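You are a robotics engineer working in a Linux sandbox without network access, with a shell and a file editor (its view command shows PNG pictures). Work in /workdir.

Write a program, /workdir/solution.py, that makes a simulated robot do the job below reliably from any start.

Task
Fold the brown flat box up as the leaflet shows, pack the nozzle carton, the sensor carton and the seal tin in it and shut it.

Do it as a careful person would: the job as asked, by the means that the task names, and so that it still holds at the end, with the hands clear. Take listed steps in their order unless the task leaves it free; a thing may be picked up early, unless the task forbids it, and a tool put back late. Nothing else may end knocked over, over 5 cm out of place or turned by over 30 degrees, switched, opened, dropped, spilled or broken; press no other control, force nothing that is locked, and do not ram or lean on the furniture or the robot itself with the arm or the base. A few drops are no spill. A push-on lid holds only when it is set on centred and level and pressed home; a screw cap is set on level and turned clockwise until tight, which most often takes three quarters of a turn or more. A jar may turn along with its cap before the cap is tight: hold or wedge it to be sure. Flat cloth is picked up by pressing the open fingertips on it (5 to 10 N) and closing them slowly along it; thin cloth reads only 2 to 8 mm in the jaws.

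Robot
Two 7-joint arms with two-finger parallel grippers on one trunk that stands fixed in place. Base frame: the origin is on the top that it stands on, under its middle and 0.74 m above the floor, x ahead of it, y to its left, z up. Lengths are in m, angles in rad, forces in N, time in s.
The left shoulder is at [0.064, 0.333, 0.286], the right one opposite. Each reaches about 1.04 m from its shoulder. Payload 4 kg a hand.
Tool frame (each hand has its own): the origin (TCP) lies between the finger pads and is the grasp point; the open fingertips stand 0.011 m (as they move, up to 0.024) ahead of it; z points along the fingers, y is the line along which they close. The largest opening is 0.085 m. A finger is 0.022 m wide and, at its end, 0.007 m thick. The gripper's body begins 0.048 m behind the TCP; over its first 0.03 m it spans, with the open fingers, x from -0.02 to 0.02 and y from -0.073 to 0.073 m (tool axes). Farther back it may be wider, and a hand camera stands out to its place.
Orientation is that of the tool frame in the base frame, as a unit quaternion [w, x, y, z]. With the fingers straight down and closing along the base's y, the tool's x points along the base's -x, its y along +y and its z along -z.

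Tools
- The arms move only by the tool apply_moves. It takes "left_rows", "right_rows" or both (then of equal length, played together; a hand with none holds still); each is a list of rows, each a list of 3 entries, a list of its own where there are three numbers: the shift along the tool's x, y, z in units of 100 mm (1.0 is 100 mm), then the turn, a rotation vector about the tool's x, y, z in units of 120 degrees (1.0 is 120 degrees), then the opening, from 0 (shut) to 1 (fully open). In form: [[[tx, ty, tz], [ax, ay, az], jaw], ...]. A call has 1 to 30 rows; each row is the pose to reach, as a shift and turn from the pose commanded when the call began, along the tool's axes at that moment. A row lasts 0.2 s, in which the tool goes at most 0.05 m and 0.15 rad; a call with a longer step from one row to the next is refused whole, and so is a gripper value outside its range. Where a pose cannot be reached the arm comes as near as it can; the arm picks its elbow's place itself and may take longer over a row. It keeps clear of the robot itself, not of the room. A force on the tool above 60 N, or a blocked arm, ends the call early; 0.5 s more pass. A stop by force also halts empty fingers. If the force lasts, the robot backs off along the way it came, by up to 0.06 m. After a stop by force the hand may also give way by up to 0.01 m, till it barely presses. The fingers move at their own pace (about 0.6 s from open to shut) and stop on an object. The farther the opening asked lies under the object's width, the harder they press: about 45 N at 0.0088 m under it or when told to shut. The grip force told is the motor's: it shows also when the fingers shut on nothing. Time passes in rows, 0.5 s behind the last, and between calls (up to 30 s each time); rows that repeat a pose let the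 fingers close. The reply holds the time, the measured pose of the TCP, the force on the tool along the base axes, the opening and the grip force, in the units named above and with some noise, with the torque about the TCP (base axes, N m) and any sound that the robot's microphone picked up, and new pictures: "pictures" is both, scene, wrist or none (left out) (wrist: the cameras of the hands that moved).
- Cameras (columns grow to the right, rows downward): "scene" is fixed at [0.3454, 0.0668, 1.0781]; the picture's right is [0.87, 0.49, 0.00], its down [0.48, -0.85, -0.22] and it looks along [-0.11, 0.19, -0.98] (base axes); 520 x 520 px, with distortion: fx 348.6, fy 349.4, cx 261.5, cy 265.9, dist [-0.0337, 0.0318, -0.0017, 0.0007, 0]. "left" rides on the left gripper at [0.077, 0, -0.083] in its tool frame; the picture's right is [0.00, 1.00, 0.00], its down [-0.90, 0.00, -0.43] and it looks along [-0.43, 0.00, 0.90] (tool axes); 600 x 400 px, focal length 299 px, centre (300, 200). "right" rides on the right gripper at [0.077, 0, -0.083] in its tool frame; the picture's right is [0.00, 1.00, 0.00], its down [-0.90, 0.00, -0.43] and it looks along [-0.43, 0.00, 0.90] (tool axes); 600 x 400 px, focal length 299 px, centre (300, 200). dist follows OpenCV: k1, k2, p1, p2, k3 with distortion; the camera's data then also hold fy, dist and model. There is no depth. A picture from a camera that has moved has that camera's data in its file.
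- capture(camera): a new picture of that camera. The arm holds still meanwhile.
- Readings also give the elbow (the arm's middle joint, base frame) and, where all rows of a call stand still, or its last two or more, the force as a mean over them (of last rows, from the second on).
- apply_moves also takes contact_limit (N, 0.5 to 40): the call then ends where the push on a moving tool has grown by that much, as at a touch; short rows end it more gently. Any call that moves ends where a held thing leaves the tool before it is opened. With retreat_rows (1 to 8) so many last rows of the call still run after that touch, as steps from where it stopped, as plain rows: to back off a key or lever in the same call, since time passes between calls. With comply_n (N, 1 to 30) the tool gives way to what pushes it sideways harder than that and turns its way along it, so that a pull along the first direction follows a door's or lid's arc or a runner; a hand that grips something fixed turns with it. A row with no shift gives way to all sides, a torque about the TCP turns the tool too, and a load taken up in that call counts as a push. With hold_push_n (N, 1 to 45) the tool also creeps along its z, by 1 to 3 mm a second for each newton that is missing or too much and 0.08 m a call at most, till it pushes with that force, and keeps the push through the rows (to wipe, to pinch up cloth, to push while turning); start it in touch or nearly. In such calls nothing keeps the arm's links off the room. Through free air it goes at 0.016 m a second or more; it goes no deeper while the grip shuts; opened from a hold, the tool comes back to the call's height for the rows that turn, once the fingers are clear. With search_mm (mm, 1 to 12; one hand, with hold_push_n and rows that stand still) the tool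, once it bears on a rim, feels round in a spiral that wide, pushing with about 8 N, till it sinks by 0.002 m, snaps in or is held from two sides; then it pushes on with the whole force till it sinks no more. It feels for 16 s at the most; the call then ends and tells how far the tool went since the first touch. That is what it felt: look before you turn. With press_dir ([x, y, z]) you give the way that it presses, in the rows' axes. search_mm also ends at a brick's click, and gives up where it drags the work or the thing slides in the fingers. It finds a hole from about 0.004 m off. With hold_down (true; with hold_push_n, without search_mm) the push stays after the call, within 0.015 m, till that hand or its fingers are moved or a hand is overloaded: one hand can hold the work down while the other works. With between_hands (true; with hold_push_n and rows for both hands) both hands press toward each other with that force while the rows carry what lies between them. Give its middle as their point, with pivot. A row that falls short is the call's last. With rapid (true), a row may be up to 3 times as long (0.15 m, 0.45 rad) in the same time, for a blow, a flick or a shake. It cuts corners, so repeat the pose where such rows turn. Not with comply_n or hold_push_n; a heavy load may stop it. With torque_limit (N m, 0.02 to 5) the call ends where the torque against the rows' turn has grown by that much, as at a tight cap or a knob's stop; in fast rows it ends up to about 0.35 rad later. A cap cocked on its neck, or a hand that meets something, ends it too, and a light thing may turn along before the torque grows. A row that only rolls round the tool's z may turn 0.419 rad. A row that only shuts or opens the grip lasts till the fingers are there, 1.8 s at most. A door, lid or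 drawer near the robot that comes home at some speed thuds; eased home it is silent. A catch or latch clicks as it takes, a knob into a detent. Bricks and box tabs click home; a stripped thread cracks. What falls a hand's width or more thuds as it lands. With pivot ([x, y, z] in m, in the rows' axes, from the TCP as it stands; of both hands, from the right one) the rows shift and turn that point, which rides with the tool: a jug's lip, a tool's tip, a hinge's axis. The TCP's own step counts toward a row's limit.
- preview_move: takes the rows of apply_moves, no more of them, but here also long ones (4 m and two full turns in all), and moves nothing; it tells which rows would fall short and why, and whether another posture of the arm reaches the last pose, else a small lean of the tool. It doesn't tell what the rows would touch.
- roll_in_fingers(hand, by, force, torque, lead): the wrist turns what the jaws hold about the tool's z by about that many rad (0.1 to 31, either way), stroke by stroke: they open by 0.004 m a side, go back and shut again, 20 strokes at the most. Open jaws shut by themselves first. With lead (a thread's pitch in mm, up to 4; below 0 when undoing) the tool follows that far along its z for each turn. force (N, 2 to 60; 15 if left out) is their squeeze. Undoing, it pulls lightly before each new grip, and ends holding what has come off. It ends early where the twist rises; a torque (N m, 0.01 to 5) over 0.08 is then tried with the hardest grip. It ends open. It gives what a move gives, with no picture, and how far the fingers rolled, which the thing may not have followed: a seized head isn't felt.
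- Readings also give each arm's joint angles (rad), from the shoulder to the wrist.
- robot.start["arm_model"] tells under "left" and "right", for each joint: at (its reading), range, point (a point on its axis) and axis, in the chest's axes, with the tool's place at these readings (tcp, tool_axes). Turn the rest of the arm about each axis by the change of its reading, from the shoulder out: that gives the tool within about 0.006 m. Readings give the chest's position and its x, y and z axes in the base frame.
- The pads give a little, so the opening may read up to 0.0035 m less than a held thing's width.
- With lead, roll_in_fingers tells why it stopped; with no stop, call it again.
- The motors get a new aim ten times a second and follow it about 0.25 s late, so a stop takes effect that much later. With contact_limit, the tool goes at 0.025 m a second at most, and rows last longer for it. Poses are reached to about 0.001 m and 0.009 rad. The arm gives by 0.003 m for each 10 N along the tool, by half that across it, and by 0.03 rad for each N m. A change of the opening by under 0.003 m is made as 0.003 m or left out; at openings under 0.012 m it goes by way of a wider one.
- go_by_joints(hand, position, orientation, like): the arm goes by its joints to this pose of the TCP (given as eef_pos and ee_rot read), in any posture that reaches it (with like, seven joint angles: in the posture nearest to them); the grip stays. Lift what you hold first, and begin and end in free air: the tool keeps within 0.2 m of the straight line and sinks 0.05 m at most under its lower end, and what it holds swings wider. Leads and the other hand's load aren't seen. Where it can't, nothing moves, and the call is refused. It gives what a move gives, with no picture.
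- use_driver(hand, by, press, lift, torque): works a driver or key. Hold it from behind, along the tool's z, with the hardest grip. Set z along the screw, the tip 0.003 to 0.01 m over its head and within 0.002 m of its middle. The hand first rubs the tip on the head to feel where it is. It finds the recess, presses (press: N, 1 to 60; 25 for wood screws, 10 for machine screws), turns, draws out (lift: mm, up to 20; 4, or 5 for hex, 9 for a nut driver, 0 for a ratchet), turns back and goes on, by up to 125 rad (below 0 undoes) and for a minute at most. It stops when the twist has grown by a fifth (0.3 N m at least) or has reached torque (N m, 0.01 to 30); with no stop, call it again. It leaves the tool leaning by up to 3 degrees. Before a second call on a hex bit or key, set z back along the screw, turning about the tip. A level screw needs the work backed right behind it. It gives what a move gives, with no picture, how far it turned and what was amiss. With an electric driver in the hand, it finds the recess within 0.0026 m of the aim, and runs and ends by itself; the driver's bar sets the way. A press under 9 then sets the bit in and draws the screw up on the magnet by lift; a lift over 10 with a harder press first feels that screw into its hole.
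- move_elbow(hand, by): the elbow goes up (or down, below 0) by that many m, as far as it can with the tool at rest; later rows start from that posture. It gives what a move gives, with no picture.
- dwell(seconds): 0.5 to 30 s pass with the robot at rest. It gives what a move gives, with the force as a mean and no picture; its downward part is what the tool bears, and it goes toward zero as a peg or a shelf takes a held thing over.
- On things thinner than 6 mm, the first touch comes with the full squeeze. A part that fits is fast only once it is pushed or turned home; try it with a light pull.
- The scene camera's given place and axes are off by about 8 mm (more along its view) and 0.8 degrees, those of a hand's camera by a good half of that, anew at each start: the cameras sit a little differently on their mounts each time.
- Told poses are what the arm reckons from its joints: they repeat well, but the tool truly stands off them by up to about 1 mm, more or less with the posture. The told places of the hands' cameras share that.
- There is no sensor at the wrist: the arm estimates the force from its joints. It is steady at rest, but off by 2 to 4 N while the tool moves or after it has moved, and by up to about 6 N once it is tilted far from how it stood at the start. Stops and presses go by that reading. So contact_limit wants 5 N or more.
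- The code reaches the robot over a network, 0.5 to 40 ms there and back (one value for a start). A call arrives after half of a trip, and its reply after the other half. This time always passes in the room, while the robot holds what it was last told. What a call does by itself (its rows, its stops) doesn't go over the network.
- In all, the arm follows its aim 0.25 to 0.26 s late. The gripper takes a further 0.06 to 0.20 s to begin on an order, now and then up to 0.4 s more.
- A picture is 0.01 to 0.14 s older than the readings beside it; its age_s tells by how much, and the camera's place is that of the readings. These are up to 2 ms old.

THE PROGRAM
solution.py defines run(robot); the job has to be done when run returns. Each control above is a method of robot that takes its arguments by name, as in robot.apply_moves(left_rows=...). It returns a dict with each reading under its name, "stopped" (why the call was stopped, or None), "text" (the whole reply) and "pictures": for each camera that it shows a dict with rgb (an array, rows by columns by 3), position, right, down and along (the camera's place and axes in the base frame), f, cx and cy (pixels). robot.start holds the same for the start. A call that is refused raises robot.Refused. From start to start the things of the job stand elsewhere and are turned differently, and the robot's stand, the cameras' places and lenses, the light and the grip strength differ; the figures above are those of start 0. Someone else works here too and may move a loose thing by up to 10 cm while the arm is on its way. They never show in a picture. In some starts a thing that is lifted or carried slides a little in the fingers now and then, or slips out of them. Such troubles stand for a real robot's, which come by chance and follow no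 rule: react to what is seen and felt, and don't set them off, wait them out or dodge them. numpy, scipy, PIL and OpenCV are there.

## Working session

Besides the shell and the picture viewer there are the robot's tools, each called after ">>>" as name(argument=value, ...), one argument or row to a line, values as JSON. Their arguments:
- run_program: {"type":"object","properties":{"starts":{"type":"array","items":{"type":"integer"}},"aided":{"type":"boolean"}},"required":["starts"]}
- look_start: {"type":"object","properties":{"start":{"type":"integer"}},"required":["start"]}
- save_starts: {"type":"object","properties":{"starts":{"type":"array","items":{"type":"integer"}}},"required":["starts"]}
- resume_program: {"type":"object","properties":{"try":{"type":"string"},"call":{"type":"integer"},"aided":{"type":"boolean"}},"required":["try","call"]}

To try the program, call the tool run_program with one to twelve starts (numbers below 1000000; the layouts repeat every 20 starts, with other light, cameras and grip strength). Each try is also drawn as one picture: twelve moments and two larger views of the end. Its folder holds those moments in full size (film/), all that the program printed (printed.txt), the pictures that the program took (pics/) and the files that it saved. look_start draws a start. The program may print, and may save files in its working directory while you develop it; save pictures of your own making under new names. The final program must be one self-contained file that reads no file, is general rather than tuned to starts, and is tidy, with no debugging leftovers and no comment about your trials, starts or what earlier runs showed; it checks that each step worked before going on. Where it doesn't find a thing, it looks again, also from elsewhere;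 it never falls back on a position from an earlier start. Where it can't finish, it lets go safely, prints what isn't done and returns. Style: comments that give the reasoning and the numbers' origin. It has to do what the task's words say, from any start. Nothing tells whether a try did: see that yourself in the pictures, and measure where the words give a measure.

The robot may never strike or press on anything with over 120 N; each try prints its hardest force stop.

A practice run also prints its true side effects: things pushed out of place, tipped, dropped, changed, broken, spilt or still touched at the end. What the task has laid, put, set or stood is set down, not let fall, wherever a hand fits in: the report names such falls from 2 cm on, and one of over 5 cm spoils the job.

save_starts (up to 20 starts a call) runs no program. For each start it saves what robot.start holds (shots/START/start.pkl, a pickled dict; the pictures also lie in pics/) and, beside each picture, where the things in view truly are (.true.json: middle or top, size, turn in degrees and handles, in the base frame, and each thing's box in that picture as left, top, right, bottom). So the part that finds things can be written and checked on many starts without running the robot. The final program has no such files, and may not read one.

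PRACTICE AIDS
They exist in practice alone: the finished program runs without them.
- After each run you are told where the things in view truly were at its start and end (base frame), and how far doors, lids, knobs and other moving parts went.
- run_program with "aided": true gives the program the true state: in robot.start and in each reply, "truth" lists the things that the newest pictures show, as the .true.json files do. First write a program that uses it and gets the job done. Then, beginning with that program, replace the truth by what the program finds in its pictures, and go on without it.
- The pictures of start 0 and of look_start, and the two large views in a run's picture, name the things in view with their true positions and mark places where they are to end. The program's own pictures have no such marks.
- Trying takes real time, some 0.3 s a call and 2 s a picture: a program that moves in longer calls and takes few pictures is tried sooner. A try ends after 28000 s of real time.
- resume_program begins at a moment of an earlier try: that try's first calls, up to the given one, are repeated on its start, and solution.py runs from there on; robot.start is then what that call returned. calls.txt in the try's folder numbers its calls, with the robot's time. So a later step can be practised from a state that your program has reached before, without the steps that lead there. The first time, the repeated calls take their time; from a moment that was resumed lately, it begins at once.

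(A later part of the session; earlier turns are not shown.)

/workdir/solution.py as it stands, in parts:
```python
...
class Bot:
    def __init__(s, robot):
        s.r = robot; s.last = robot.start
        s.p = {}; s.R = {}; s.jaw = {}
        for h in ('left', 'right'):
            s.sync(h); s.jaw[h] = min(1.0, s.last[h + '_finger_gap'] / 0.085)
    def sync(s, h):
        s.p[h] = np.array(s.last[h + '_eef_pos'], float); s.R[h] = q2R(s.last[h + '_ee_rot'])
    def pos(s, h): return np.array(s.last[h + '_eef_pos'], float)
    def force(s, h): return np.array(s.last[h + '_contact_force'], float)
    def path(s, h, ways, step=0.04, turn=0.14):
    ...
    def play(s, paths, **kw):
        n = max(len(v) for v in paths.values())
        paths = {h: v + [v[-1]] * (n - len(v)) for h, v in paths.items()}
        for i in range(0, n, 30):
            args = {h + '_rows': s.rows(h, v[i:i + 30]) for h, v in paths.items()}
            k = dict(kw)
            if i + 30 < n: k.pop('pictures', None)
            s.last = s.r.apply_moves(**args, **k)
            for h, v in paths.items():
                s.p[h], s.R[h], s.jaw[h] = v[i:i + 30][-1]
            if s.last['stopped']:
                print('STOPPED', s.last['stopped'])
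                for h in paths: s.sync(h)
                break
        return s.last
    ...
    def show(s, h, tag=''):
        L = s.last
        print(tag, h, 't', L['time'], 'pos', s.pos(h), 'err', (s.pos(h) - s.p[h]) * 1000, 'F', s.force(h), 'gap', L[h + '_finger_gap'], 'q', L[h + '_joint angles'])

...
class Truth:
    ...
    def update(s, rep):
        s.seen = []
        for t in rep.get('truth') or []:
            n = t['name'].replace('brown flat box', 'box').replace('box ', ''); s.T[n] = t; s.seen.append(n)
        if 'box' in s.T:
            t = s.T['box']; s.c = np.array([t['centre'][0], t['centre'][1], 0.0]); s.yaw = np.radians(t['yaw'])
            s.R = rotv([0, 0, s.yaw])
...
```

```bash
cd /workdir
cat > dev/base.py <<'EOF'
import re
import numpy as np, cv2, json, time
from scipy.spatial.transform import Rotation as Rot
np.set_printoptions(precision=4, suppress=True, linewidth=200)
Z = np.array([0, 0, 1.0])
def q2R(q): return Rot.from_quat([q[1], q[2], q[3], q[0]]).as_matrix()
def R2q(R):
    x, y, z, w = Rot.from_matrix(R).as_quat(); return [float(w), float(x), float(y), float(z)]
def unit(v):
    v = np.asarray(v, float); return v / np.linalg.norm(v, axis=-1, keepdims=True)
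def frame_x(z, x):
    z = unit(z); x = np.asarray(x, float); x = unit(x - z * (x @ z))
    return np.column_stack([x, np.cross(z, x), z])
def rotv(v): return Rot.from_rotvec(v).as_matrix()
rad = np.radians
L1, L2, L3 = 0.4208, 0.3143, 0.3095
SIDE = {'left': 1, 'right': -1}
OTHER = {'left': 'right', 'right': 'left'}
LIM = np.array([3.054, 2.199, 3.054, 2.531, 3.054, 2.042, 3.054])
def shoulder(h): return np.array([0.06, 0.33 * SIDE[h], 0.2858])
def _rz(a):
    c, s, o = np.cos(a), np.sin(a), np.zeros_like(a)
    return np.stack([c, -s, o, s, c, o, o, o, o + 1], -1).reshape(a.shape + (3, 3))
def _ry(a):
    c, s, o = np.cos(a), np.sin(a), np.zeros_like(a)
    return np.stack([c, o, s, o, o + 1, o, -s, o, c], -1).reshape(a.shape + (3, 3))
PSI = rad(np.arange(-75, 76, 7.5))
def postures(h, P, R):
    """P (n,3), R (n,3,3) -> q (2*npsi, n, 7), elbows (2*npsi, n, 3)"""
    S = shoulder(h); W = P - L3 * R[:, :, 2]
    d = np.linalg.norm(W - S, axis=1, keepdims=True); u = (W - S) / d
    d = np.clip(d, 0.15, L1 + L2 - 1e-3)
    a = (L1 ** 2 - L2 ** 2 + d ** 2) / (2 * d); r = np.sqrt(np.maximum(L1 ** 2 - a ** 2, 0))
    v = unit(Z - u * u[:, 2:]); w = np.cross(u, v)
    E = S + a * u + r * (np.cos(PSI)[:, None, None] * v + np.sin(PSI)[:, None, None] * w)
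    e = (E - S) / L1; f = unit(S + u * d - E)
    a1 = np.arctan2(e[..., 1], e[..., 0]); a2 = np.arccos(np.clip(e[..., 2], -1, 1))
    G = _rz(a1) @ _ry(a2); g = np.einsum('...ji,...j->...i', G, f)
    a3 = np.arctan2(g[..., 1], g[..., 0]); a4 = np.arccos(np.clip(g[..., 2], -1, 1))
    M = np.swapaxes(G @ _rz(a3) @ _ry(a4), -1, -2) @ (R * [-1, -1, 1])
    a5 = np.arctan2(M[..., 1, 2], M[..., 0, 2]); a6 = np.arccos(np.clip(M[..., 2, 2], -1, 1)); a7 = np.arctan2(M[..., 2, 1], -M[..., 2, 0])
    s = SIDE[h]
    q = np.stack([-s * a1, a2, s * a3, a4, s * a5, a6, s * a7], -1)
    qf = q.copy(); qf[..., [4, 6]] = qf[..., [4, 6]] % (2 * np.pi) - np.pi; qf[..., 5] *= -1
    return np.unwrap(np.concatenate([q, qf]), axis=1), np.concatenate([E, E])

class Bot:
    def __init__(s, robot):
        s.r = robot; s.last = robot.start
        s.p = {}; s.R = {}; s.jaw = {}
        for h in ('left', 'right'):
            s.sync(h); s.jaw[h] = min(1.0, s.last[h + '_finger_gap'] / 0.085)
    def sync(s, h):
        s.p[h] = np.array(s.last[h + '_eef_pos'], float); s.R[h] = q2R(s.last[h + '_ee_rot'])
    def pos(s, h): return np.array(s.last[h + '_eef_pos'], float)
    def force(s, h): return np.array(s.last[h + '_contact_force'], float)
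    def q(s, h): return np.array(s.last[h + '_joint angles'], float)
    def path(s, h, ways, step=0.04, turn=0.14, start=None):
        out = []; p, R, j = start or (s.p[h], s.R[h], s.jaw[h])
        for w in ways:
            p1 = np.asarray(w[0], float) if w[0] is not None else p
            R1 = w[1] if len(w) > 1 and w[1] is not None else R
            j1 = w[2] if len(w) > 2 and w[2] is not None else j
            rv = Rot.from_matrix(R.T @ R1).as_rotvec()
            n = max(1, int(np.ceil(max(np.linalg.norm(p1 - p) / step, np.linalg.norm(rv) / turn) - 1e-6)))
            for k in range(1, n + 1):
                out.append((p + (p1 - p) * k / n, R @ rotv(rv * k / n), j1))
            p, R, j = p1, R1, j1
        return out
    def rows(s, h, poses):
        return [[(s.R[h].T @ (p - s.p[h]) / 0.1).tolist(), (Rot.from_matrix(s.R[h].T @ R).as_rotvec() / np.radians(120)).tolist(), float(j)] for p, R, j in poses]
    def play(s, paths, **kw):
        n = max(len(v) for v in paths.values())
        paths = {h: v + [v[-1]] * (n - len(v)) for h, v in paths.items()}
        for i in range(0, n, 30):
            args = {h + '_rows': s.rows(h, v[i:i + 30]) for h, v in paths.items()}
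            k = dict(kw)
            if i + 30 < n: k.pop('pictures', None)
            s.last = s.r.apply_moves(**args, **k)
            for h, v in paths.items():
                s.p[h], s.R[h], s.jaw[h] = v[i:i + 30][-1]
            for line in s.last['text'].split('\n'):
                if 'out of reach' in line or 'sound' in line or 'heard' in line or 'click' in line: print('   !!', s.last['time'], line[:200])
            if s.last['stopped']:
                print('   STOPPED', s.last['time'], s.last['stopped'][:150])
            if s.last['stopped'] or 'out of reach' in s.last['text']:
                for h in paths: s.sync(h)
                if 'out of reach' in s.last['text'] and s.strict: raise RuntimeError('short')
                break
        return s.last
    strict = True
    def move(s, h, *ways, step=0.04, turn=0.14, **kw):
        return s.play({h: s.path(h, ways, step, turn)}, **kw)
    def joints(s, h, p, R, like=None):
        kw = {} if like is None else {'like': [float(a) for a in like]}
        s.last = s.r.go_by_joints(hand=h, position=[float(a) for a in p], orientation=R2q(R), **kw)
        s.p[h] = np.array(p, float); s.R[h] = R
        return s.last
    def reach(s, h, ways, jaw=0, high=0.22):
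        """bring the hand above ways[0] in a posture that suits all of ways"""
        p0, R0 = ways[0][:2]
        top = np.array([p0[0], p0[1], high])
        pts = s.path(h, ways, 0.03, 0.1, (top, R0, jaw)); pts = [(top, R0, jaw)] + pts
        q, E = postures(h, np.array([a[0] for a in pts]), np.array([a[1] for a in pts]))
        m = (LIM - np.abs(q))[..., [0, 1, 2, 4, 5, 6]].min(axis=(1, 2))
        score = np.minimum(m, 0.5) - 0.1 * np.abs(np.r_[PSI, PSI]) - 0.03 * np.abs(q[:, 0] - s.q(h)).sum(1)
        k = int(np.argmax(score))
        d = min(np.linalg.norm(a[0] - L3 * a[1][:, 2] - shoulder(h)) for a in pts)
        print('   reach', h, 'margin %.2f wrist %.3f' % (m[k], d), 'q', q[k, 0].round(2))
        if s.p[h][2] < high - 0.005 or abs(s.jaw[h] - jaw) > 0.01:
            s.move(h, ([s.p[h][0], s.p[h][1], max(high, s.p[h][2])], None), (None, None, jaw))
        s.joints(h, top, R0, q[k, 0])
        return s.move(h, (p0, R0, jaw))
    def show(s, h, tag=''):
        L = s.last
        print(tag, h, 't', L['time'], 'pos', s.pos(h), 'err', ((s.pos(h) - s.p[h]) * 1000).round(1), 'F', s.force(h), 'gap', L[h + '_finger_gap'], 'q', np.round(L[h + '_joint angles'], 2))

def cam_pose(eye, target, up):
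    along = unit(np.asarray(target, float) - eye)
    down = -np.asarray(up, float); down = unit(down - along * (down @ along))
    C = np.column_stack([np.cross(down, along), down, along])
    Ct = np.column_stack([[0, 1, 0], unit([-0.9017, 0, -0.4323]), unit([-0.4323, 0, 0.9017])])
    R = C @ Ct.T
    return np.asarray(eye) - R @ np.array([0.077, 0, -0.083]), R

class Truth:
    def __init__(s, b): s.b = b; s.T = {}; s.update(b.r.start)
    def update(s, rep):
        s.seen = []
        for t in rep.get('truth') or []:
            n = t['name'].replace('brown flat box', 'box').replace('box ', ''); s.T[n] = t; s.seen.append(n)
        if 'box' in s.seen:
            t = s.T['box']; s.c = np.array([t['centre'][0], t['centre'][1], 0.0]); s.yaw = np.radians(t['yaw'])
            # finer yaw from the pivots of parts hinged on the base
            num = []
            for n, loc in {'front wall': (0, -0.0815), 'back wall': (0, 0.0815), 'left side': (-0.0865, 0), 'right side': (0.0865, 0)}.items():
                if n in s.seen:
                    d = np.array(s.T[n]['pivot'][:2]) - s.c[:2]
                    num.append((np.arctan2(d[1], d[0]) - np.arctan2(loc[1], loc[0]) - s.yaw + np.pi) % (2 * np.pi) - np.pi)
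            if num: s.yaw += np.clip(np.mean(num), -rad(0.5), rad(0.5))
            s.R = rotv([0, 0, s.yaw])
    def look(s, tag='', cams=('scene',)):
        seen = []
        for c in cams:
            s.update(s.b.r.capture(camera=c)); seen += s.seen
        s.report(tag, seen)
    def report(s, tag='', seen=None):
        seen = s.seen if seen is None else seen
        t = s.T['box']
        print(tag, '| box' if 'box' in seen else '| (old)', t['centre'], t['yaw'], t.get('tilt'), ' '.join('%s=%.0f' % (n.replace('left', 'L').replace('right', 'R').replace(' ', '_'), s.T[n]['now']) for n in sorted(set(seen)) if 'now' in s.T[n] and abs(s.T[n]['now']) > 0.9))
    def P(s, x, y, z=0.0): return s.c + s.R @ np.array([x, y, z])
    def V(s, x, y, z=0.0): return s.R @ np.array([x, y, z], float)
TIP = 0.024
EOF
cat > dev/t5.py <<'EOF'
def run(robot):
    b = Bot(robot); T = Truth(b)
    # drag the blank with two open fingertips
    h = 'right'
    R = frame_x(-Z, [1, 0, 0]); p = T.P(0, 0.03, 0.003 + 0.011)
    tgt = np.array([0.2, 0.0, 0]); Rd = rotv([0, 0, -T.yaw])
    p2 = tgt + Rd @ (p - T.c)
    b.move('left', ([0.4, 0.3, 0.3],))
    b.reach(h, [(p + Z * 0.01, R), (p2, Rd @ R)], jaw=1)
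    f0 = b.force(h)
    b.move(h, (p - Z * 0.004,), (None,), step=0.004); b.show(h, 'pressed')
    b.move(h, (p2 - Z * 0.004, Rd @ R), step=0.01); b.show(h, 'dragged'); print(f0)
    b.move(h, (p2 + Z * 0.05,)); T.look('dragged')
    b.move(h, (p2 + Z * 0.2 + [0.1, -0.1, 0],))
    zr = unit([0.1, 0.0, -1]); Rr = frame_x(zr, [-1, 0.6, 0])
    ph = T.P(-0.02, 0.0, 0.003)
    b.reach('left', [(ph - zr * TIP + Z * 0.01, Rr)])
    b.move('left', (ph - zr * TIP - Z * 0.009,), (None,), step=0.004)
    b.show('left', 'held')
    c0, R0 = T.c.copy(), T.R.copy()
    P = lambda x, y, z: c0 + R0 @ np.array([x, y, z])
    V = lambda x, y, z=0: R0 @ np.array([x, y, z], float)
    def trial(first, side, lean, dz, push):
        a = np.radians(lean)
        zt = V(-np.sin(a), 0, -np.cos(a))
        R = frame_x(zt, V(0, -1)) if side == 'back' else frame_x(zt, V(1, 0))
        half = 0.007 if side == 'back' else 0.011
        lead = zt * TIP + half * V(-np.cos(a), 0, np.sin(a))     # TCP -> leading corner
        lift = 2 * half * np.sin(a)
        edge = 0.1357
        def at(x, z): return (P(x, -0.02, z) - lead, R)
        if first: b.reach(h, [at(edge + 0.008, 0.02)])
        b.move(h, at(edge + 0.008, 0.005), at(edge + 0.008, lift + dz), step=0.02)
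        f0 = b.force(h)
        z0 = lift + dz
        b.move(h, at(edge - push, z0), (None,), step=0.002)
        f1 = R0.T @ (b.force(h) - f0); e1 = R0.T @ (b.pos(h) - b.p[h])
        ways = []
        for d in range(2, 15, 2):
            t = np.radians(d)
            ways.append(at(0.0865 + (0.0492 - push) * np.cos(t), z0 + 0.0492 * np.sin(t)))
        b.move(h, *ways, (None,), pictures='wrist'); T.update(b.last)
        f2 = R0.T @ (b.force(h) - f0)
        ang = T.T['right side']['now'] if 'right side' in T.seen else None
        print(side, 'lean', lean, 'dz', dz, 'push', push, '-> F', f1.round(1), 'defl', (e1 * 1000).round(1), 'F2', f2.round(1), 'ANGLE', ang, T.T['box']['centre'])
        b.move(h, *ways[::-1], at(edge - push, z0), at(edge + 0.008, z0 + 0.001))
    for side in ('back', 'narrow'):
        first = True
        for lean, dz in [(0, -0.0005), (0, 0.0005), (0, 0.0012), (4, -0.0005), (8, -0.0005)]:
            for push in (0.003, 0.006):
                trial(first, side, lean, dz, push); first = False
EOF
cat dev/base.py dev/t5.py > solution.py; python3 -c "
exec(open('dev/base.py').read())
for h,p,qq in [('left',[0.2995, 0.0474, 0.0257],[0.067, 0.66, 0.745, -0.073]),('right',[0.1569, -0.0403, 0.0276],[-0.038, 0.707, -0.706, -0.033])]:
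    q,E=postures(h,np.array([p]),q2R(qq)[None]); print(q[:21:3,0].round(2))
print([-0.038, 1.148, -1.297, 2.231, 1.501, 0.941, 2.44],[0.86, 0.613, -0.476, 2.4, 1.246, 0.255, 2.243])"
```

```text
[[-0.09  1.29 -1.49  2.26  1.52  1.17  2.42]
 [-0.02  1.01 -1.2   2.26  1.43  0.78  2.46]
 [ 0.18  0.76 -0.8   2.26  1.24  0.4   2.62]
 [ 0.58  0.62 -0.23  2.26 -0.08  0.14 -2.37]
 [ 1.07  0.65  0.44  2.26 -1.26  0.43 -1.22]
 [ 1.4   0.84  0.95  2.26 -1.44  0.81 -1.07]
 [ 1.55  1.1   1.3   2.26 -1.52  1.19 -1.03]]
[[ 2.08  1.26  1.53  2.41 -1.49  1.34 -1.24]
 [ 2.02  0.97  1.24  2.41 -1.47  0.95 -1.28]
 [ 1.83  0.72  0.85  2.41 -1.41  0.56 -1.35]
 [ 1.4   0.56  0.24  2.41 -1.09  0.18 -1.7 ]
 [ 0.87  0.6  -0.47  2.41  1.23  0.25  2.25]
 [ 0.53  0.79 -1.    2.41  1.43  0.63  2.03]
 [ 0.39  1.06 -1.35  2.41  1.47  1.02  1.97]]
[-0.038, 1.148, -1.297, 2.231, 1.501, 0.941, 2.44] [0.86, 0.613, -0.476, 2.4, 1.246, 0.255, 2.243]
```

>>> run_program(
  starts=[2],
  aided=true,
)

```text
start 2: the program ran to its end; ended at 191 s after 98 calls; force stops 0; side effects: kit box is still touched; picture: runs/015_start2/film.png
truly, at the start (base frame, m): brown flat box middle [0.218, -0.082, 0.002], turned -4.0 degrees; nozzle carton middle [0.22, -0.401, 0.01], turned 21.0 degrees; brown flat box inside top [0.218, -0.08, 0.003], turned -4.0 degrees; seal tin middle [0.001, -0.168, 0.01], turned 114.0 degrees; brown flat box right front ear middle [0.321, -0.198, 0.002], turned to -0.0 degrees (shut 90.0, open 0.0); brown flat box right back ear middle [0.337, 0.015, 0.002], turned to 0.0 degrees (shut 90.0, open 0.0); brown flat box right lid wing middle [0.335, 0.12, 0.002], turned to 0.0 degrees (shut 90.0, open 0.0); brown flat box right side middle [0.329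, -0.091, 0.002], turned to 0.0 degrees (shut 90.0, open 0.0); brown flat box inner wall middle [0.206, -0.243, 0.002], turned to 0.0 degrees (shut 90.0, open 0.0); brown flat box wall top middle [0.208, -0.216, 0.002], turned to -0.0 degrees (shut 90.0, open 0.0); brown flat box front wall middle [0.21, -0.188, 0.002], turned to -0.0 degrees (shut 90.0, open 0.0); brown flat box back wall middle [0.227, 0.024, 0.002], turned to -0.0 degrees (shut 90.0, open 0.0); brown flat box lid middle [0.234, 0.125, 0.002], turned to 0.0 degrees (shut 90.0, open 0.0)
truly, at the end (base frame, m): brown flat box middle [0.204, -0.035, 0.002], turned -3.0 degrees; nozzle carton middle [0.22, -0.401, 0.01], turned 21.0 degrees; brown flat box inside top [0.204, -0.033, 0.003], turned -3.0 degrees; seal tin middle [0.001, -0.168, 0.01], turned 114.0 degrees; brown flat box right side middle [0.315, -0.04, 0.002], turned to 0.0 degrees (shut 90.0, open 0.0); brown flat box left side middle [0.093, -0.029, 0.002], turned to 0.2 degrees (shut 90.0, open 0.0); brown flat box right front ear middle [0.309, -0.148, 0.002], turned to 0.1 degrees (shut 90.0, open 0.0); brown flat box front wall middle [0.198, -0.141, 0.002], turned to 0.1 degrees (shut 90.0, open 0.0); brown flat box back wall middle [0.21, 0.072, 0.002], turned to 0.1 degrees (shut 90.0, open 0.0); brown flat box right back ear middle [0.321, 0.065, 0.002], turned to 0.2 degrees (shut 90.0, open 0.0); brown flat box wall top middle [0.197, -0.169, 0.002], turned to -0.0 degrees (shut 90.0, open 0.0); brown flat box left back ear middle [0.099, 0.077, 0.002], turned to 0.2 degrees (shut 90.0, open 0.0); brown flat box left front ear middle [0.088, -0.136, 0.002], turned to -0.0 degrees (shut 90.0, open 0.0); brown flat box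 inner wall middle [0.196, -0.196, 0.002], turned to -0.0 degrees (shut 90.0, open 0.0); brown flat box lid middle [0.215, 0.172, 0.002], turned to -0.1 degrees (shut 90.0, open 0.0); brown flat box left lid wing middle [0.115, 0.181, 0.002], turned to 0.0 degrees (shut 90.0, open 0.0)
truly, parts that move: brown flat box right front ear turns from 90 (shut) to 0 (open) degrees: -0 at the start, -0 to 0.1 on the way, 0.1 at the end; brown flat box right back ear turns from 90 (shut) to 0 (open) degrees: 0 at the start, 0 to 0.2 on the way, 0.2 at the end; brown flat box right lid wing turns from 90 (shut) to 0 (open) degrees: 0 at the start, 0 to 0.1 on the way, 0 at the end; brown flat box right side turns from 90 (shut) to 0 (open) degrees: 0 at the start, 0 to 12.3 on the way, 0 at the end; brown flat box inner wall turns from 90 (shut) to 0 (open) degrees: 0 at the start, 0 to 0 on the way, -0 at the end; brown flat box wall top turns from 90 (shut) to 0 (open) degrees: -0 at the start, -0 to -0 on the way, -0 at the end; brown flat box front wall turns from 90 (shut) to 0 (open) degrees: -0 at the start, -0 to 0.1 on the way, 0.1 at the end; brown flat box back wall turns from 90 (shut) to 0 (open) degrees: -0 at the start, -0 to 0.1 on the way, 0.1 at the end
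.1 0.5] F2 [ 8.2 -1.5 -5.6] ANGLE 12.3 [0.205, -0.033, 0.002]
back lean 0 dz 0.0005 push 0.003 -> F [ 4.1  0.1 -2.4] defl [ 1.2  0.  -0.1] F2 [ 1.   0.1 -1.8] ANGLE 0.7 [0.205, -0.033, 0.002]
back lean 0 dz 0.0005 push 0.006 -> F [ 7.8 -2.  -0.3] defl [ 3.9 -0.3  0.1] F2 [ 0.7  0.1 -1.4] ANGLE 0.0 [0.205, -0.034, 0.002]
back lean 0 dz 0.0012 push 0.003 -> F [-0.1 -0.3  2.2] defl [0.5 0.5 0.9] F2 [-0.2  0.1 -1.7] ANGLE 0.0 [0.205, -0.034, 0.002]
back lean 0 dz 0.0012 push 0.006 -> F [2.4 0.1 1.5] defl [0.9 0.1 1.5] F2 [ 0.6  1.2 -2.6] ANGLE 0.0 [0.205, -0.034, 0.002]
back lean 4 dz -0.0005 push 0.003 -> F [ 2.3 -0.6  1.2] defl [ 0.4 -0.2  0.5] F2 [-0.7 -0.4 -2.3] ANGLE 0.0 [0.205, -0.034, 0.002]
back lean 4 dz -0.0005 push 0.006 -> F [ 4.2 -1.2  3.3] defl [1.6 0.4 2.4] F2 [ 0.3  0.4 -0.3] ANGLE 0.0 [0.205, -0.034, 0.002]
back lean 8 dz -0.0005 push 0.003 -> F [ 2.1 -0.4  0.2] defl [ 0.3 -0.1  1.1] F2 [ 1.5 -0.5 -2.8] ANGLE 0.0 [0.205, -0.034, 0.002]
back lean 8 dz -0.0005 push 0.006 -> F [ 3.6 -1.1  0.8] defl [1.3 0.1 1.8] F2 [ 1.3 -0.4 -4. ] ANGLE 0.0 [0.205, -0.034, 0.002]
   reach right margin 0.99 wrist 0.407 q [ 0.73  0.31  0.    1.78 -0.    1.05 -0.79]
narrow lean 0 dz -0.0005 push 0.003 -> F [ 5.  -1.5 -0.8] defl [ 2.6 -0.3  0.4] F2 [ 0.9  0.2 -3.1] ANGLE 0.1 [0.205, -0.034, 0.002]
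narrow lean 0 dz -0.0005 push 0.006 -> F [10.4 -0.  -1.8] defl [ 5.2 -0.1  0.5] F2 [ 8.7 -1.3 -5.6] ANGLE 11.9 [0.204, -0.034, 0.002]
narrow lean 0 dz 0.0005 push 0.003 -> F [ 5.9 -0.6 -1.4] defl [ 2.1 -0.  -0.1] F2 [ 1.1 -0.  -2.5] ANGLE 0.6 [0.204, -0.034, 0.002]
narrow lean 0 dz 0.0005 push 0.006 -> F [10.1 -2.3 -2.2] defl [ 4.8 -0.2  0.5] F2 [ 8.6 -0.8 -6. ] ANGLE 11.9 [0.204, -0.034, 0.002]
narrow lean 0 dz 0.0012 push 0.003 -> F [ 4.5 -1.2 -0.4] defl [ 1.9 -0.1  0.1] F2 [ 0.6 -0.8 -1.9] ANGLE 0.6 [0.204, -0.034, 0.002]
narrow lean 0 dz 0.0012 push 0.006 -> F [ 7.8 -2.7 -1.7] defl [ 4.8 -0.   0.5] F2 [ 7.1 -0.6 -3.8] ANGLE 12.1 [0.204, -0.034, 0.002]
narrow lean 4 dz -0.0005 push 0.003 -> F [ 4.4 -0.8 -0.8] defl [ 1.8 -0.3  0.6] F2 [ 0.1 -0.9 -3.9] ANGLE 0.5 [0.204, -0.034, 0.002]
narrow lean 4 dz -0.0005 push 0.006 -> F [ 9.3 -1.3 -0.8] defl [ 4.5 -0.3  0.8] F2 [ 7.5 -2.1 -4.4] ANGLE 11.8 [0.204, -0.034, 0.002]
narrow lean 8 dz -0.0005 push 0.003 -> F [ 1.4 -0.8  0.6] defl [-0.4 -0.2  0.6] F2 [ 0.5 -1.5 -2. ] ANGLE 0.0 [0.204, -0.035, 0.002]
narrow lean 8 dz -0.0005 push 0.006 -> F [3.9 1.1 0.9] defl [0.3 0.2 1.1] F2 [ 0.6  0.7 -2.1] ANGLE 0.0 [0.204, -0.035, 0.002]
```

```bash
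cd /workdir; cat $(ls -d runs/* | tail -1)/printed.txt | cut -c1-200 | head -14
```

```text
   reach right margin 1.05 wrist 0.324 q [ 1.05  0.14 -0.    2.01  0.    0.99 -1.05]
pressed right t 10.9 pos [ 0.2203 -0.0521  0.0133] err [-0.1 -0.   3.3] F [-1.8 -1.5 11.7] gap 0.0856 q [ 1.04  0.62 -0.    2.27  0.01  0.25 -1.05]
dragged right t 13.2 pos [0.2004 0.0287 0.0132] err [ 0.4 -1.3  3.2] F [ 1.6 -4.9  8.3] gap 0.086 q [ 1.2   0.68  0.01  2.06 -0.01  0.4  -1.12]
[-0.6  0.   0.7]
dragged | box [0.205, -0.033, 0.002] -3.0 0 
   reach left margin 0.75 wrist 0.378 q [ 1.32  0.25 -0.    1.87  0.12  1.    2.3 ]
held left t 26.2 pos [ 0.1829 -0.0317  0.0269] err [0.3 0.2 9. ] F [ 0.1  3.5 20.3] gap 0.0 q [1.33 0.64 0.02 2.1  0.21 0.4  2.18]
   reach right margin 0.69 wrist 0.404 q [ 0.74  0.31 -0.    1.79  0.    1.05 -2.37]
back lean 0 dz -0.0005 push 0.003 -> F [ 4.8 -1.6  0.3] defl [1.6 0.3 0.6] F2 [ 0.4 -1.4 -3.3] ANGLE 0.1 [0.205, -0.033, 0.002]
back lean 0 dz -0.0005 push 0.006 -> F [ 8.5 -0.3 -0.3] defl [3.9 0.1 0.5] F2 [ 8.2 -1.5 -5.6] ANGLE 12.3 [0.205, -0.033, 0.002]
back lean 0 dz 0.0005 push 0.003 -> F [ 4.1  0.1 -2.4] defl [ 1.2  0.  -0.1] F2 [ 1.   0.1 -1.8] ANGLE 0.7 [0.205, -0.033, 0.002]
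back lean 0 dz 0.0005 push 0.006 -> F [ 7.8 -2.  -0.3] defl [ 3.9 -0.3  0.1] F2 [ 0.7  0.1 -1.4] ANGLE 0.0 [0.205, -0.034, 0.002]
back lean 0 dz 0.0012 push 0.003 -> F [-0.1 -0.3  2.2] defl [0.5 0.5 0.9] F2 [-0.2  0.1 -1.7] ANGLE 0.0 [0.205, -0.034, 0.002]
back lean 0 dz 0.0012 push 0.006 -> F [2.4 0.1 1.5] defl [0.9 0.1 1.5] F2 [ 0.6  1.2 -2.6] ANGLE 0.0 [0.205, -0.034, 0.002]
```

```bash
cd /workdir && ls && cat dev/base.py && ls dev runs
```

```text
dev
pics
runs
shots
solution.py
start0
import re
import numpy as np, cv2, json, time
from scipy.spatial.transform import Rotation as Rot
np.set_printoptions(precision=4, suppress=True, linewidth=200)
Z = np.array([0, 0, 1.0])
def q2R(q): return Rot.from_quat([q[1], q[2], q[3], q[0]]).as_matrix()
def R2q(R):
    x, y, z, w = Rot.from_matrix(R).as_quat(); return [float(w), float(x), float(y), float(z)]
def unit(v):
    v = np.asarray(v, float); return v / np.linalg.norm(v, axis=-1, keepdims=True)
def frame_x(z, x):
    z = unit(z); x = np.asarray(x, float); x = unit(x - z * (x @ z))
    return np.column_stack([x, np.cross(z, x), z])
def rotv(v): return Rot.from_rotvec(v).as_matrix()
rad = np.radians
L1, L2, L3 = 0.4208, 0.3143, 0.3095
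SIDE = {'left': 1, 'right': -1}
OTHER = {'left': 'right', 'right': 'left'}
LIM = np.array([3.054, 2.199, 3.054, 2.531, 3.054, 2.042, 3.054])
def shoulder(h): return np.array([0.06, 0.33 * SIDE[h], 0.2858])
def _rz(a):
    c, s, o = np.cos(a), np.sin(a), np.zeros_like(a)
    return np.stack([c, -s, o, s, c, o, o, o, o + 1], -1).reshape(a.shape + (3, 3))
def _ry(a):
    c, s, o = np.cos(a), np.sin(a), np.zeros_like(a)
    return np.stack([c, o, s, o, o + 1, o, -s, o, c], -1).reshape(a.shape + (3, 3))
PSI = rad(np.arange(-75, 76, 7.5))
def postures(h, P, R):
    """P (n,3), R (n,3,3) -> q (2*npsi, n, 7), elbows (2*npsi, n, 3)"""
    S = shoulder(h); W = P - L3 * R[:, :, 2]
    d = np.linalg.norm(W - S, axis=1, keepdims=True); u = (W - S) / d
    d = np.clip(d, 0.15, L1 + L2 - 1e-3)
    a = (L1 ** 2 - L2 ** 2 + d ** 2) / (2 * d); r = np.sqrt(np.maximum(L1 ** 2 - a ** 2, 0))
    v = unit(Z - u * u[:, 2:]); w = np.cross(u, v)
    E = S + a * u + r * (np.cos(PSI)[:, None, None] * v + np.sin(PSI)[:, None, None] * w)
    e = (E - S) / L1; f = unit(S + u * d - E)
    a1 = np.arctan2(e[..., 1], e[..., 0]); a2 = np.arccos(np.clip(e[..., 2], -1, 1))
    G = _rz(a1) @ _ry(a2); g = np.einsum('...ji,...j->...i', G, f)
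    a3 = np.arctan2(g[..., 1], g[..., 0]); a4 = np.arccos(np.clip(g[..., 2], -1, 1))
    M = np.swapaxes(G @ _rz(a3) @ _ry(a4), -1, -2) @ (R * [-1, -1, 1])
    a5 = np.arctan2(M[..., 1, 2], M[..., 0, 2]); a6 = np.arccos(np.clip(M[..., 2, 2], -1, 1)); a7 = np.arctan2(M[..., 2, 1], -M[..., 2, 0])
    s = SIDE[h]
    q = np.stack([-s * a1, a2, s * a3, a4, s * a5, a6, s * a7], -1)
    qf = q.copy(); qf[..., [4, 6]] = qf[..., [4, 6]] % (2 * np.pi) - np.pi; qf[..., 5] *= -1
    return np.unwrap(np.concatenate([q, qf]), axis=1), np.concatenate([E, E])

class Bot:
    def __init__(s, robot):
        s.r = robot; s.last = robot.start
        s.p = {}; s.R = {}; s.jaw = {}
        for h in ('left', 'right'):
            s.sync(h); s.jaw[h] = min(1.0, s.last[h + '_finger_gap'] / 0.085)
    def sync(s, h):
        s.p[h] = np.array(s.last[h + '_eef_pos'], float); s.R[h] = q2R(s.last[h + '_ee_rot'])
    def pos(s, h): return np.array(s.last[h + '_eef_pos'], float)
    def force(s, h): return np.array(s.last[h + '_contact_force'], float)
    def q(s, h): return np.array(s.last[h + '_joint angles'], float)
    def path(s, h, ways, step=0.04, turn=0.14, start=None):
        out = []; p, R, j = start or (s.p[h], s.R[h], s.jaw[h])
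        for w in ways:
            p1 = np.asarray(w[0], float) if w[0] is not None else p
            R1 = w[1] if len(w) > 1 and w[1] is not None else R
            j1 = w[2] if len(w) > 2 and w[2] is not None else j
            rv = Rot.from_matrix(R.T @ R1).as_rotvec()
            n = max(1, int(np.ceil(max(np.linalg.norm(p1 - p) / step, np.linalg.norm(rv) / turn) - 1e-6)))
            for k in range(1, n + 1):
                out.append((p + (p1 - p) * k / n, R @ rotv(rv * k / n), j1))
            p, R, j = p1, R1, j1
        return out
    def rows(s, h, poses):
        return [[(s.R[h].T @ (p - s.p[h]) / 0.1).tolist(), (Rot.from_matrix(s.R[h].T @ R).as_rotvec() / np.radians(120)).tolist(), float(j)] for p, R, j in poses]
    def play(s, paths, **kw):
        n = max(len(v) for v in paths.values())
        paths = {h: v + [v[-1]] * (n - len(v)) for h, v in paths.items()}
        for i in range(0, n, 30):
            args = {h + '_rows': s.rows(h, v[i:i + 30]) for h, v in paths.items()}
            k = dict(kw)
            if i + 30 < n: k.pop('pictures', None)
            s.last = s.r.apply_moves(**args, **k)
            for h, v in paths.items():
                s.p[h], s.R[h], s.jaw[h] = v[i:i + 30][-1]
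            for line in s.last['text'].split('\n'):
                if 'out of reach' in line or 'sound' in line or 'heard' in line or 'click' in line: print('   !!', s.last['time'], line[:200])
            if s.last['stopped']:
                print('   STOPPED', s.last['time'], s.last['stopped'][:150])
            if s.last['stopped'] or 'out of reach' in s.last['text']:
                for h in paths: s.sync(h)
                if 'out of reach' in s.last['text'] and s.strict: raise RuntimeError('short')
                break
        return s.last
    strict = True
    def move(s, h, *ways, step=0.04, turn=0.14, **kw):
        return s.play({h: s.path(h, ways, step, turn)}, **kw)
    def joints(s, h, p, R, like=None):
        kw = {} if like is None else {'like': [float(a) for a in like]}
        s.last = s.r.go_by_joints(hand=h, position=[float(a) for a in p], orientation=R2q(R), **kw)
        s.p[h] = np.array(p, float); s.R[h] = R
        return s.last
    def reach(s, h, ways, jaw=0, high=0.22):
        """bring the hand above ways[0] in a posture that suits all of ways"""
        p0, R0 = ways[0][:2]
        top = np.array([p0[0], p0[1], high])
        pts = s.path(h, ways, 0.03, 0.1, (top, R0, jaw)); pts = [(top, R0, jaw)] + pts
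        q, E = postures(h, np.array([a[0] for a in pts]), np.array([a[1] for a in pts]))
        m = (LIM - np.abs(q))[..., [0, 1, 2, 4, 5, 6]].min(axis=(1, 2))
        score = np.minimum(m, 0.5) - 0.1 * np.abs(np.r_[PSI, PSI]) - 0.03 * np.abs(q[:, 0] - s.q(h)).sum(1)
        k = int(np.argmax(score))
        d = min(np.linalg.norm(a[0] - L3 * a[1][:, 2] - shoulder(h)) for a in pts)
        print('   reach', h, 'margin %.2f wrist %.3f' % (m[k], d), 'q', q[k, 0].round(2))
        if s.p[h][2] < high - 0.005 or abs(s.jaw[h] - jaw) > 0.01:
            s.move(h, ([s.p[h][0], s.p[h][1], max(high, s.p[h][2])], None), (None, None, jaw))
        s.joints(h, top, R0, q[k, 0])
        return s.move(h, (p0, R0, jaw))
    def show(s, h, tag=''):
        L = s.last
        print(tag, h, 't', L['time'], 'pos', s.pos(h), 'err', ((s.pos(h) - s.p[h]) * 1000).round(1), 'F', s.force(h), 'gap', L[h + '_finger_gap'], 'q', np.round(L[h + '_joint angles'], 2))

def cam_pose(eye, target, up):
    along = unit(np.asarray(target, float) - eye)
    down = -np.asarray(up, float); down = unit(down - along * (down @ along))
    C = np.column_stack([np.cross(down, along), down, along])
    Ct = np.column_stack([[0, 1, 0], unit([-0.9017, 0, -0.4323]), unit([-0.4323, 0, 0.9017])])
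    R = C @ Ct.T
    return np.asarray(eye) - R @ np.array([0.077, 0, -0.083]), R

class Truth:
    def __init__(s, b): s.b = b; s.T = {}; s.update(b.r.start)
    def update(s, rep):
        s.seen = []
        for t in rep.get('truth') or []:
            n = t['name'].replace('brown flat box', 'box').replace('box ', ''); s.T[n] = t; s.seen.append(n)
        if 'box' in s.seen:
            t = s.T['box']; s.c = np.array([t['centre'][0], t['centre'][1], 0.0]); s.yaw = np.radians(t['yaw'])
            # finer yaw from the pivots of parts hinged on the base
            num = []
            for n, loc in {'front wall': (0, -0.0815), 'back wall': (0, 0.0815), 'left side': (-0.0865, 0), 'right side': (0.0865, 0)}.items():
                if n in s.seen:
                    d = np.array(s.T[n]['pivot'][:2]) - s.c[:2]
                    num.append((np.arctan2(d[1], d[0]) - np.arctan2(loc[1], loc[0]) - s.yaw + np.pi) % (2 * np.pi) - np.pi)
            if num: s.yaw += np.clip(np.mean(num), -rad(0.5), rad(0.5))
            s.R = rotv([0, 0, s.yaw])
    def look(s, tag='', cams=('scene',)):
        seen = []
        for c in cams:
            s.update(s.b.r.capture(camera=c)); seen += s.seen
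        s.report(tag, seen)
    def report(s, tag='', seen=None):
        seen = s.seen if seen is None else seen
        t = s.T['box']
        print(tag, '| box' if 'box' in seen else '| (old)', t['centre'], t['yaw'], t.get('tilt'), ' '.join('%s=%.0f' % (n.replace('left', 'L').replace('right', 'R').replace(' ', '_'), s.T[n]['now']) for n in sorted(set(seen)) if 'now' in s.T[n] and abs(s.T[n]['now']) > 0.9))
    def P(s, x, y, z=0.0): return s.c + s.R @ np.array([x, y, z])
    def V(s, x, y, z=0.0): return s.R @ np.array([x, y, z], float)
TIP = 0.024
dev:
base.py
kin0.py
ortho.py
t1.py
t2.py
t3.py
t4.py
t5.py
t6.py

runs:
002_start9
003_start9
004_start9
005_start9
006_start9
007_start9
008_start9
009_start9
010_start9
011_start9
012_start9
013_start13
014_start2
015_start2
```

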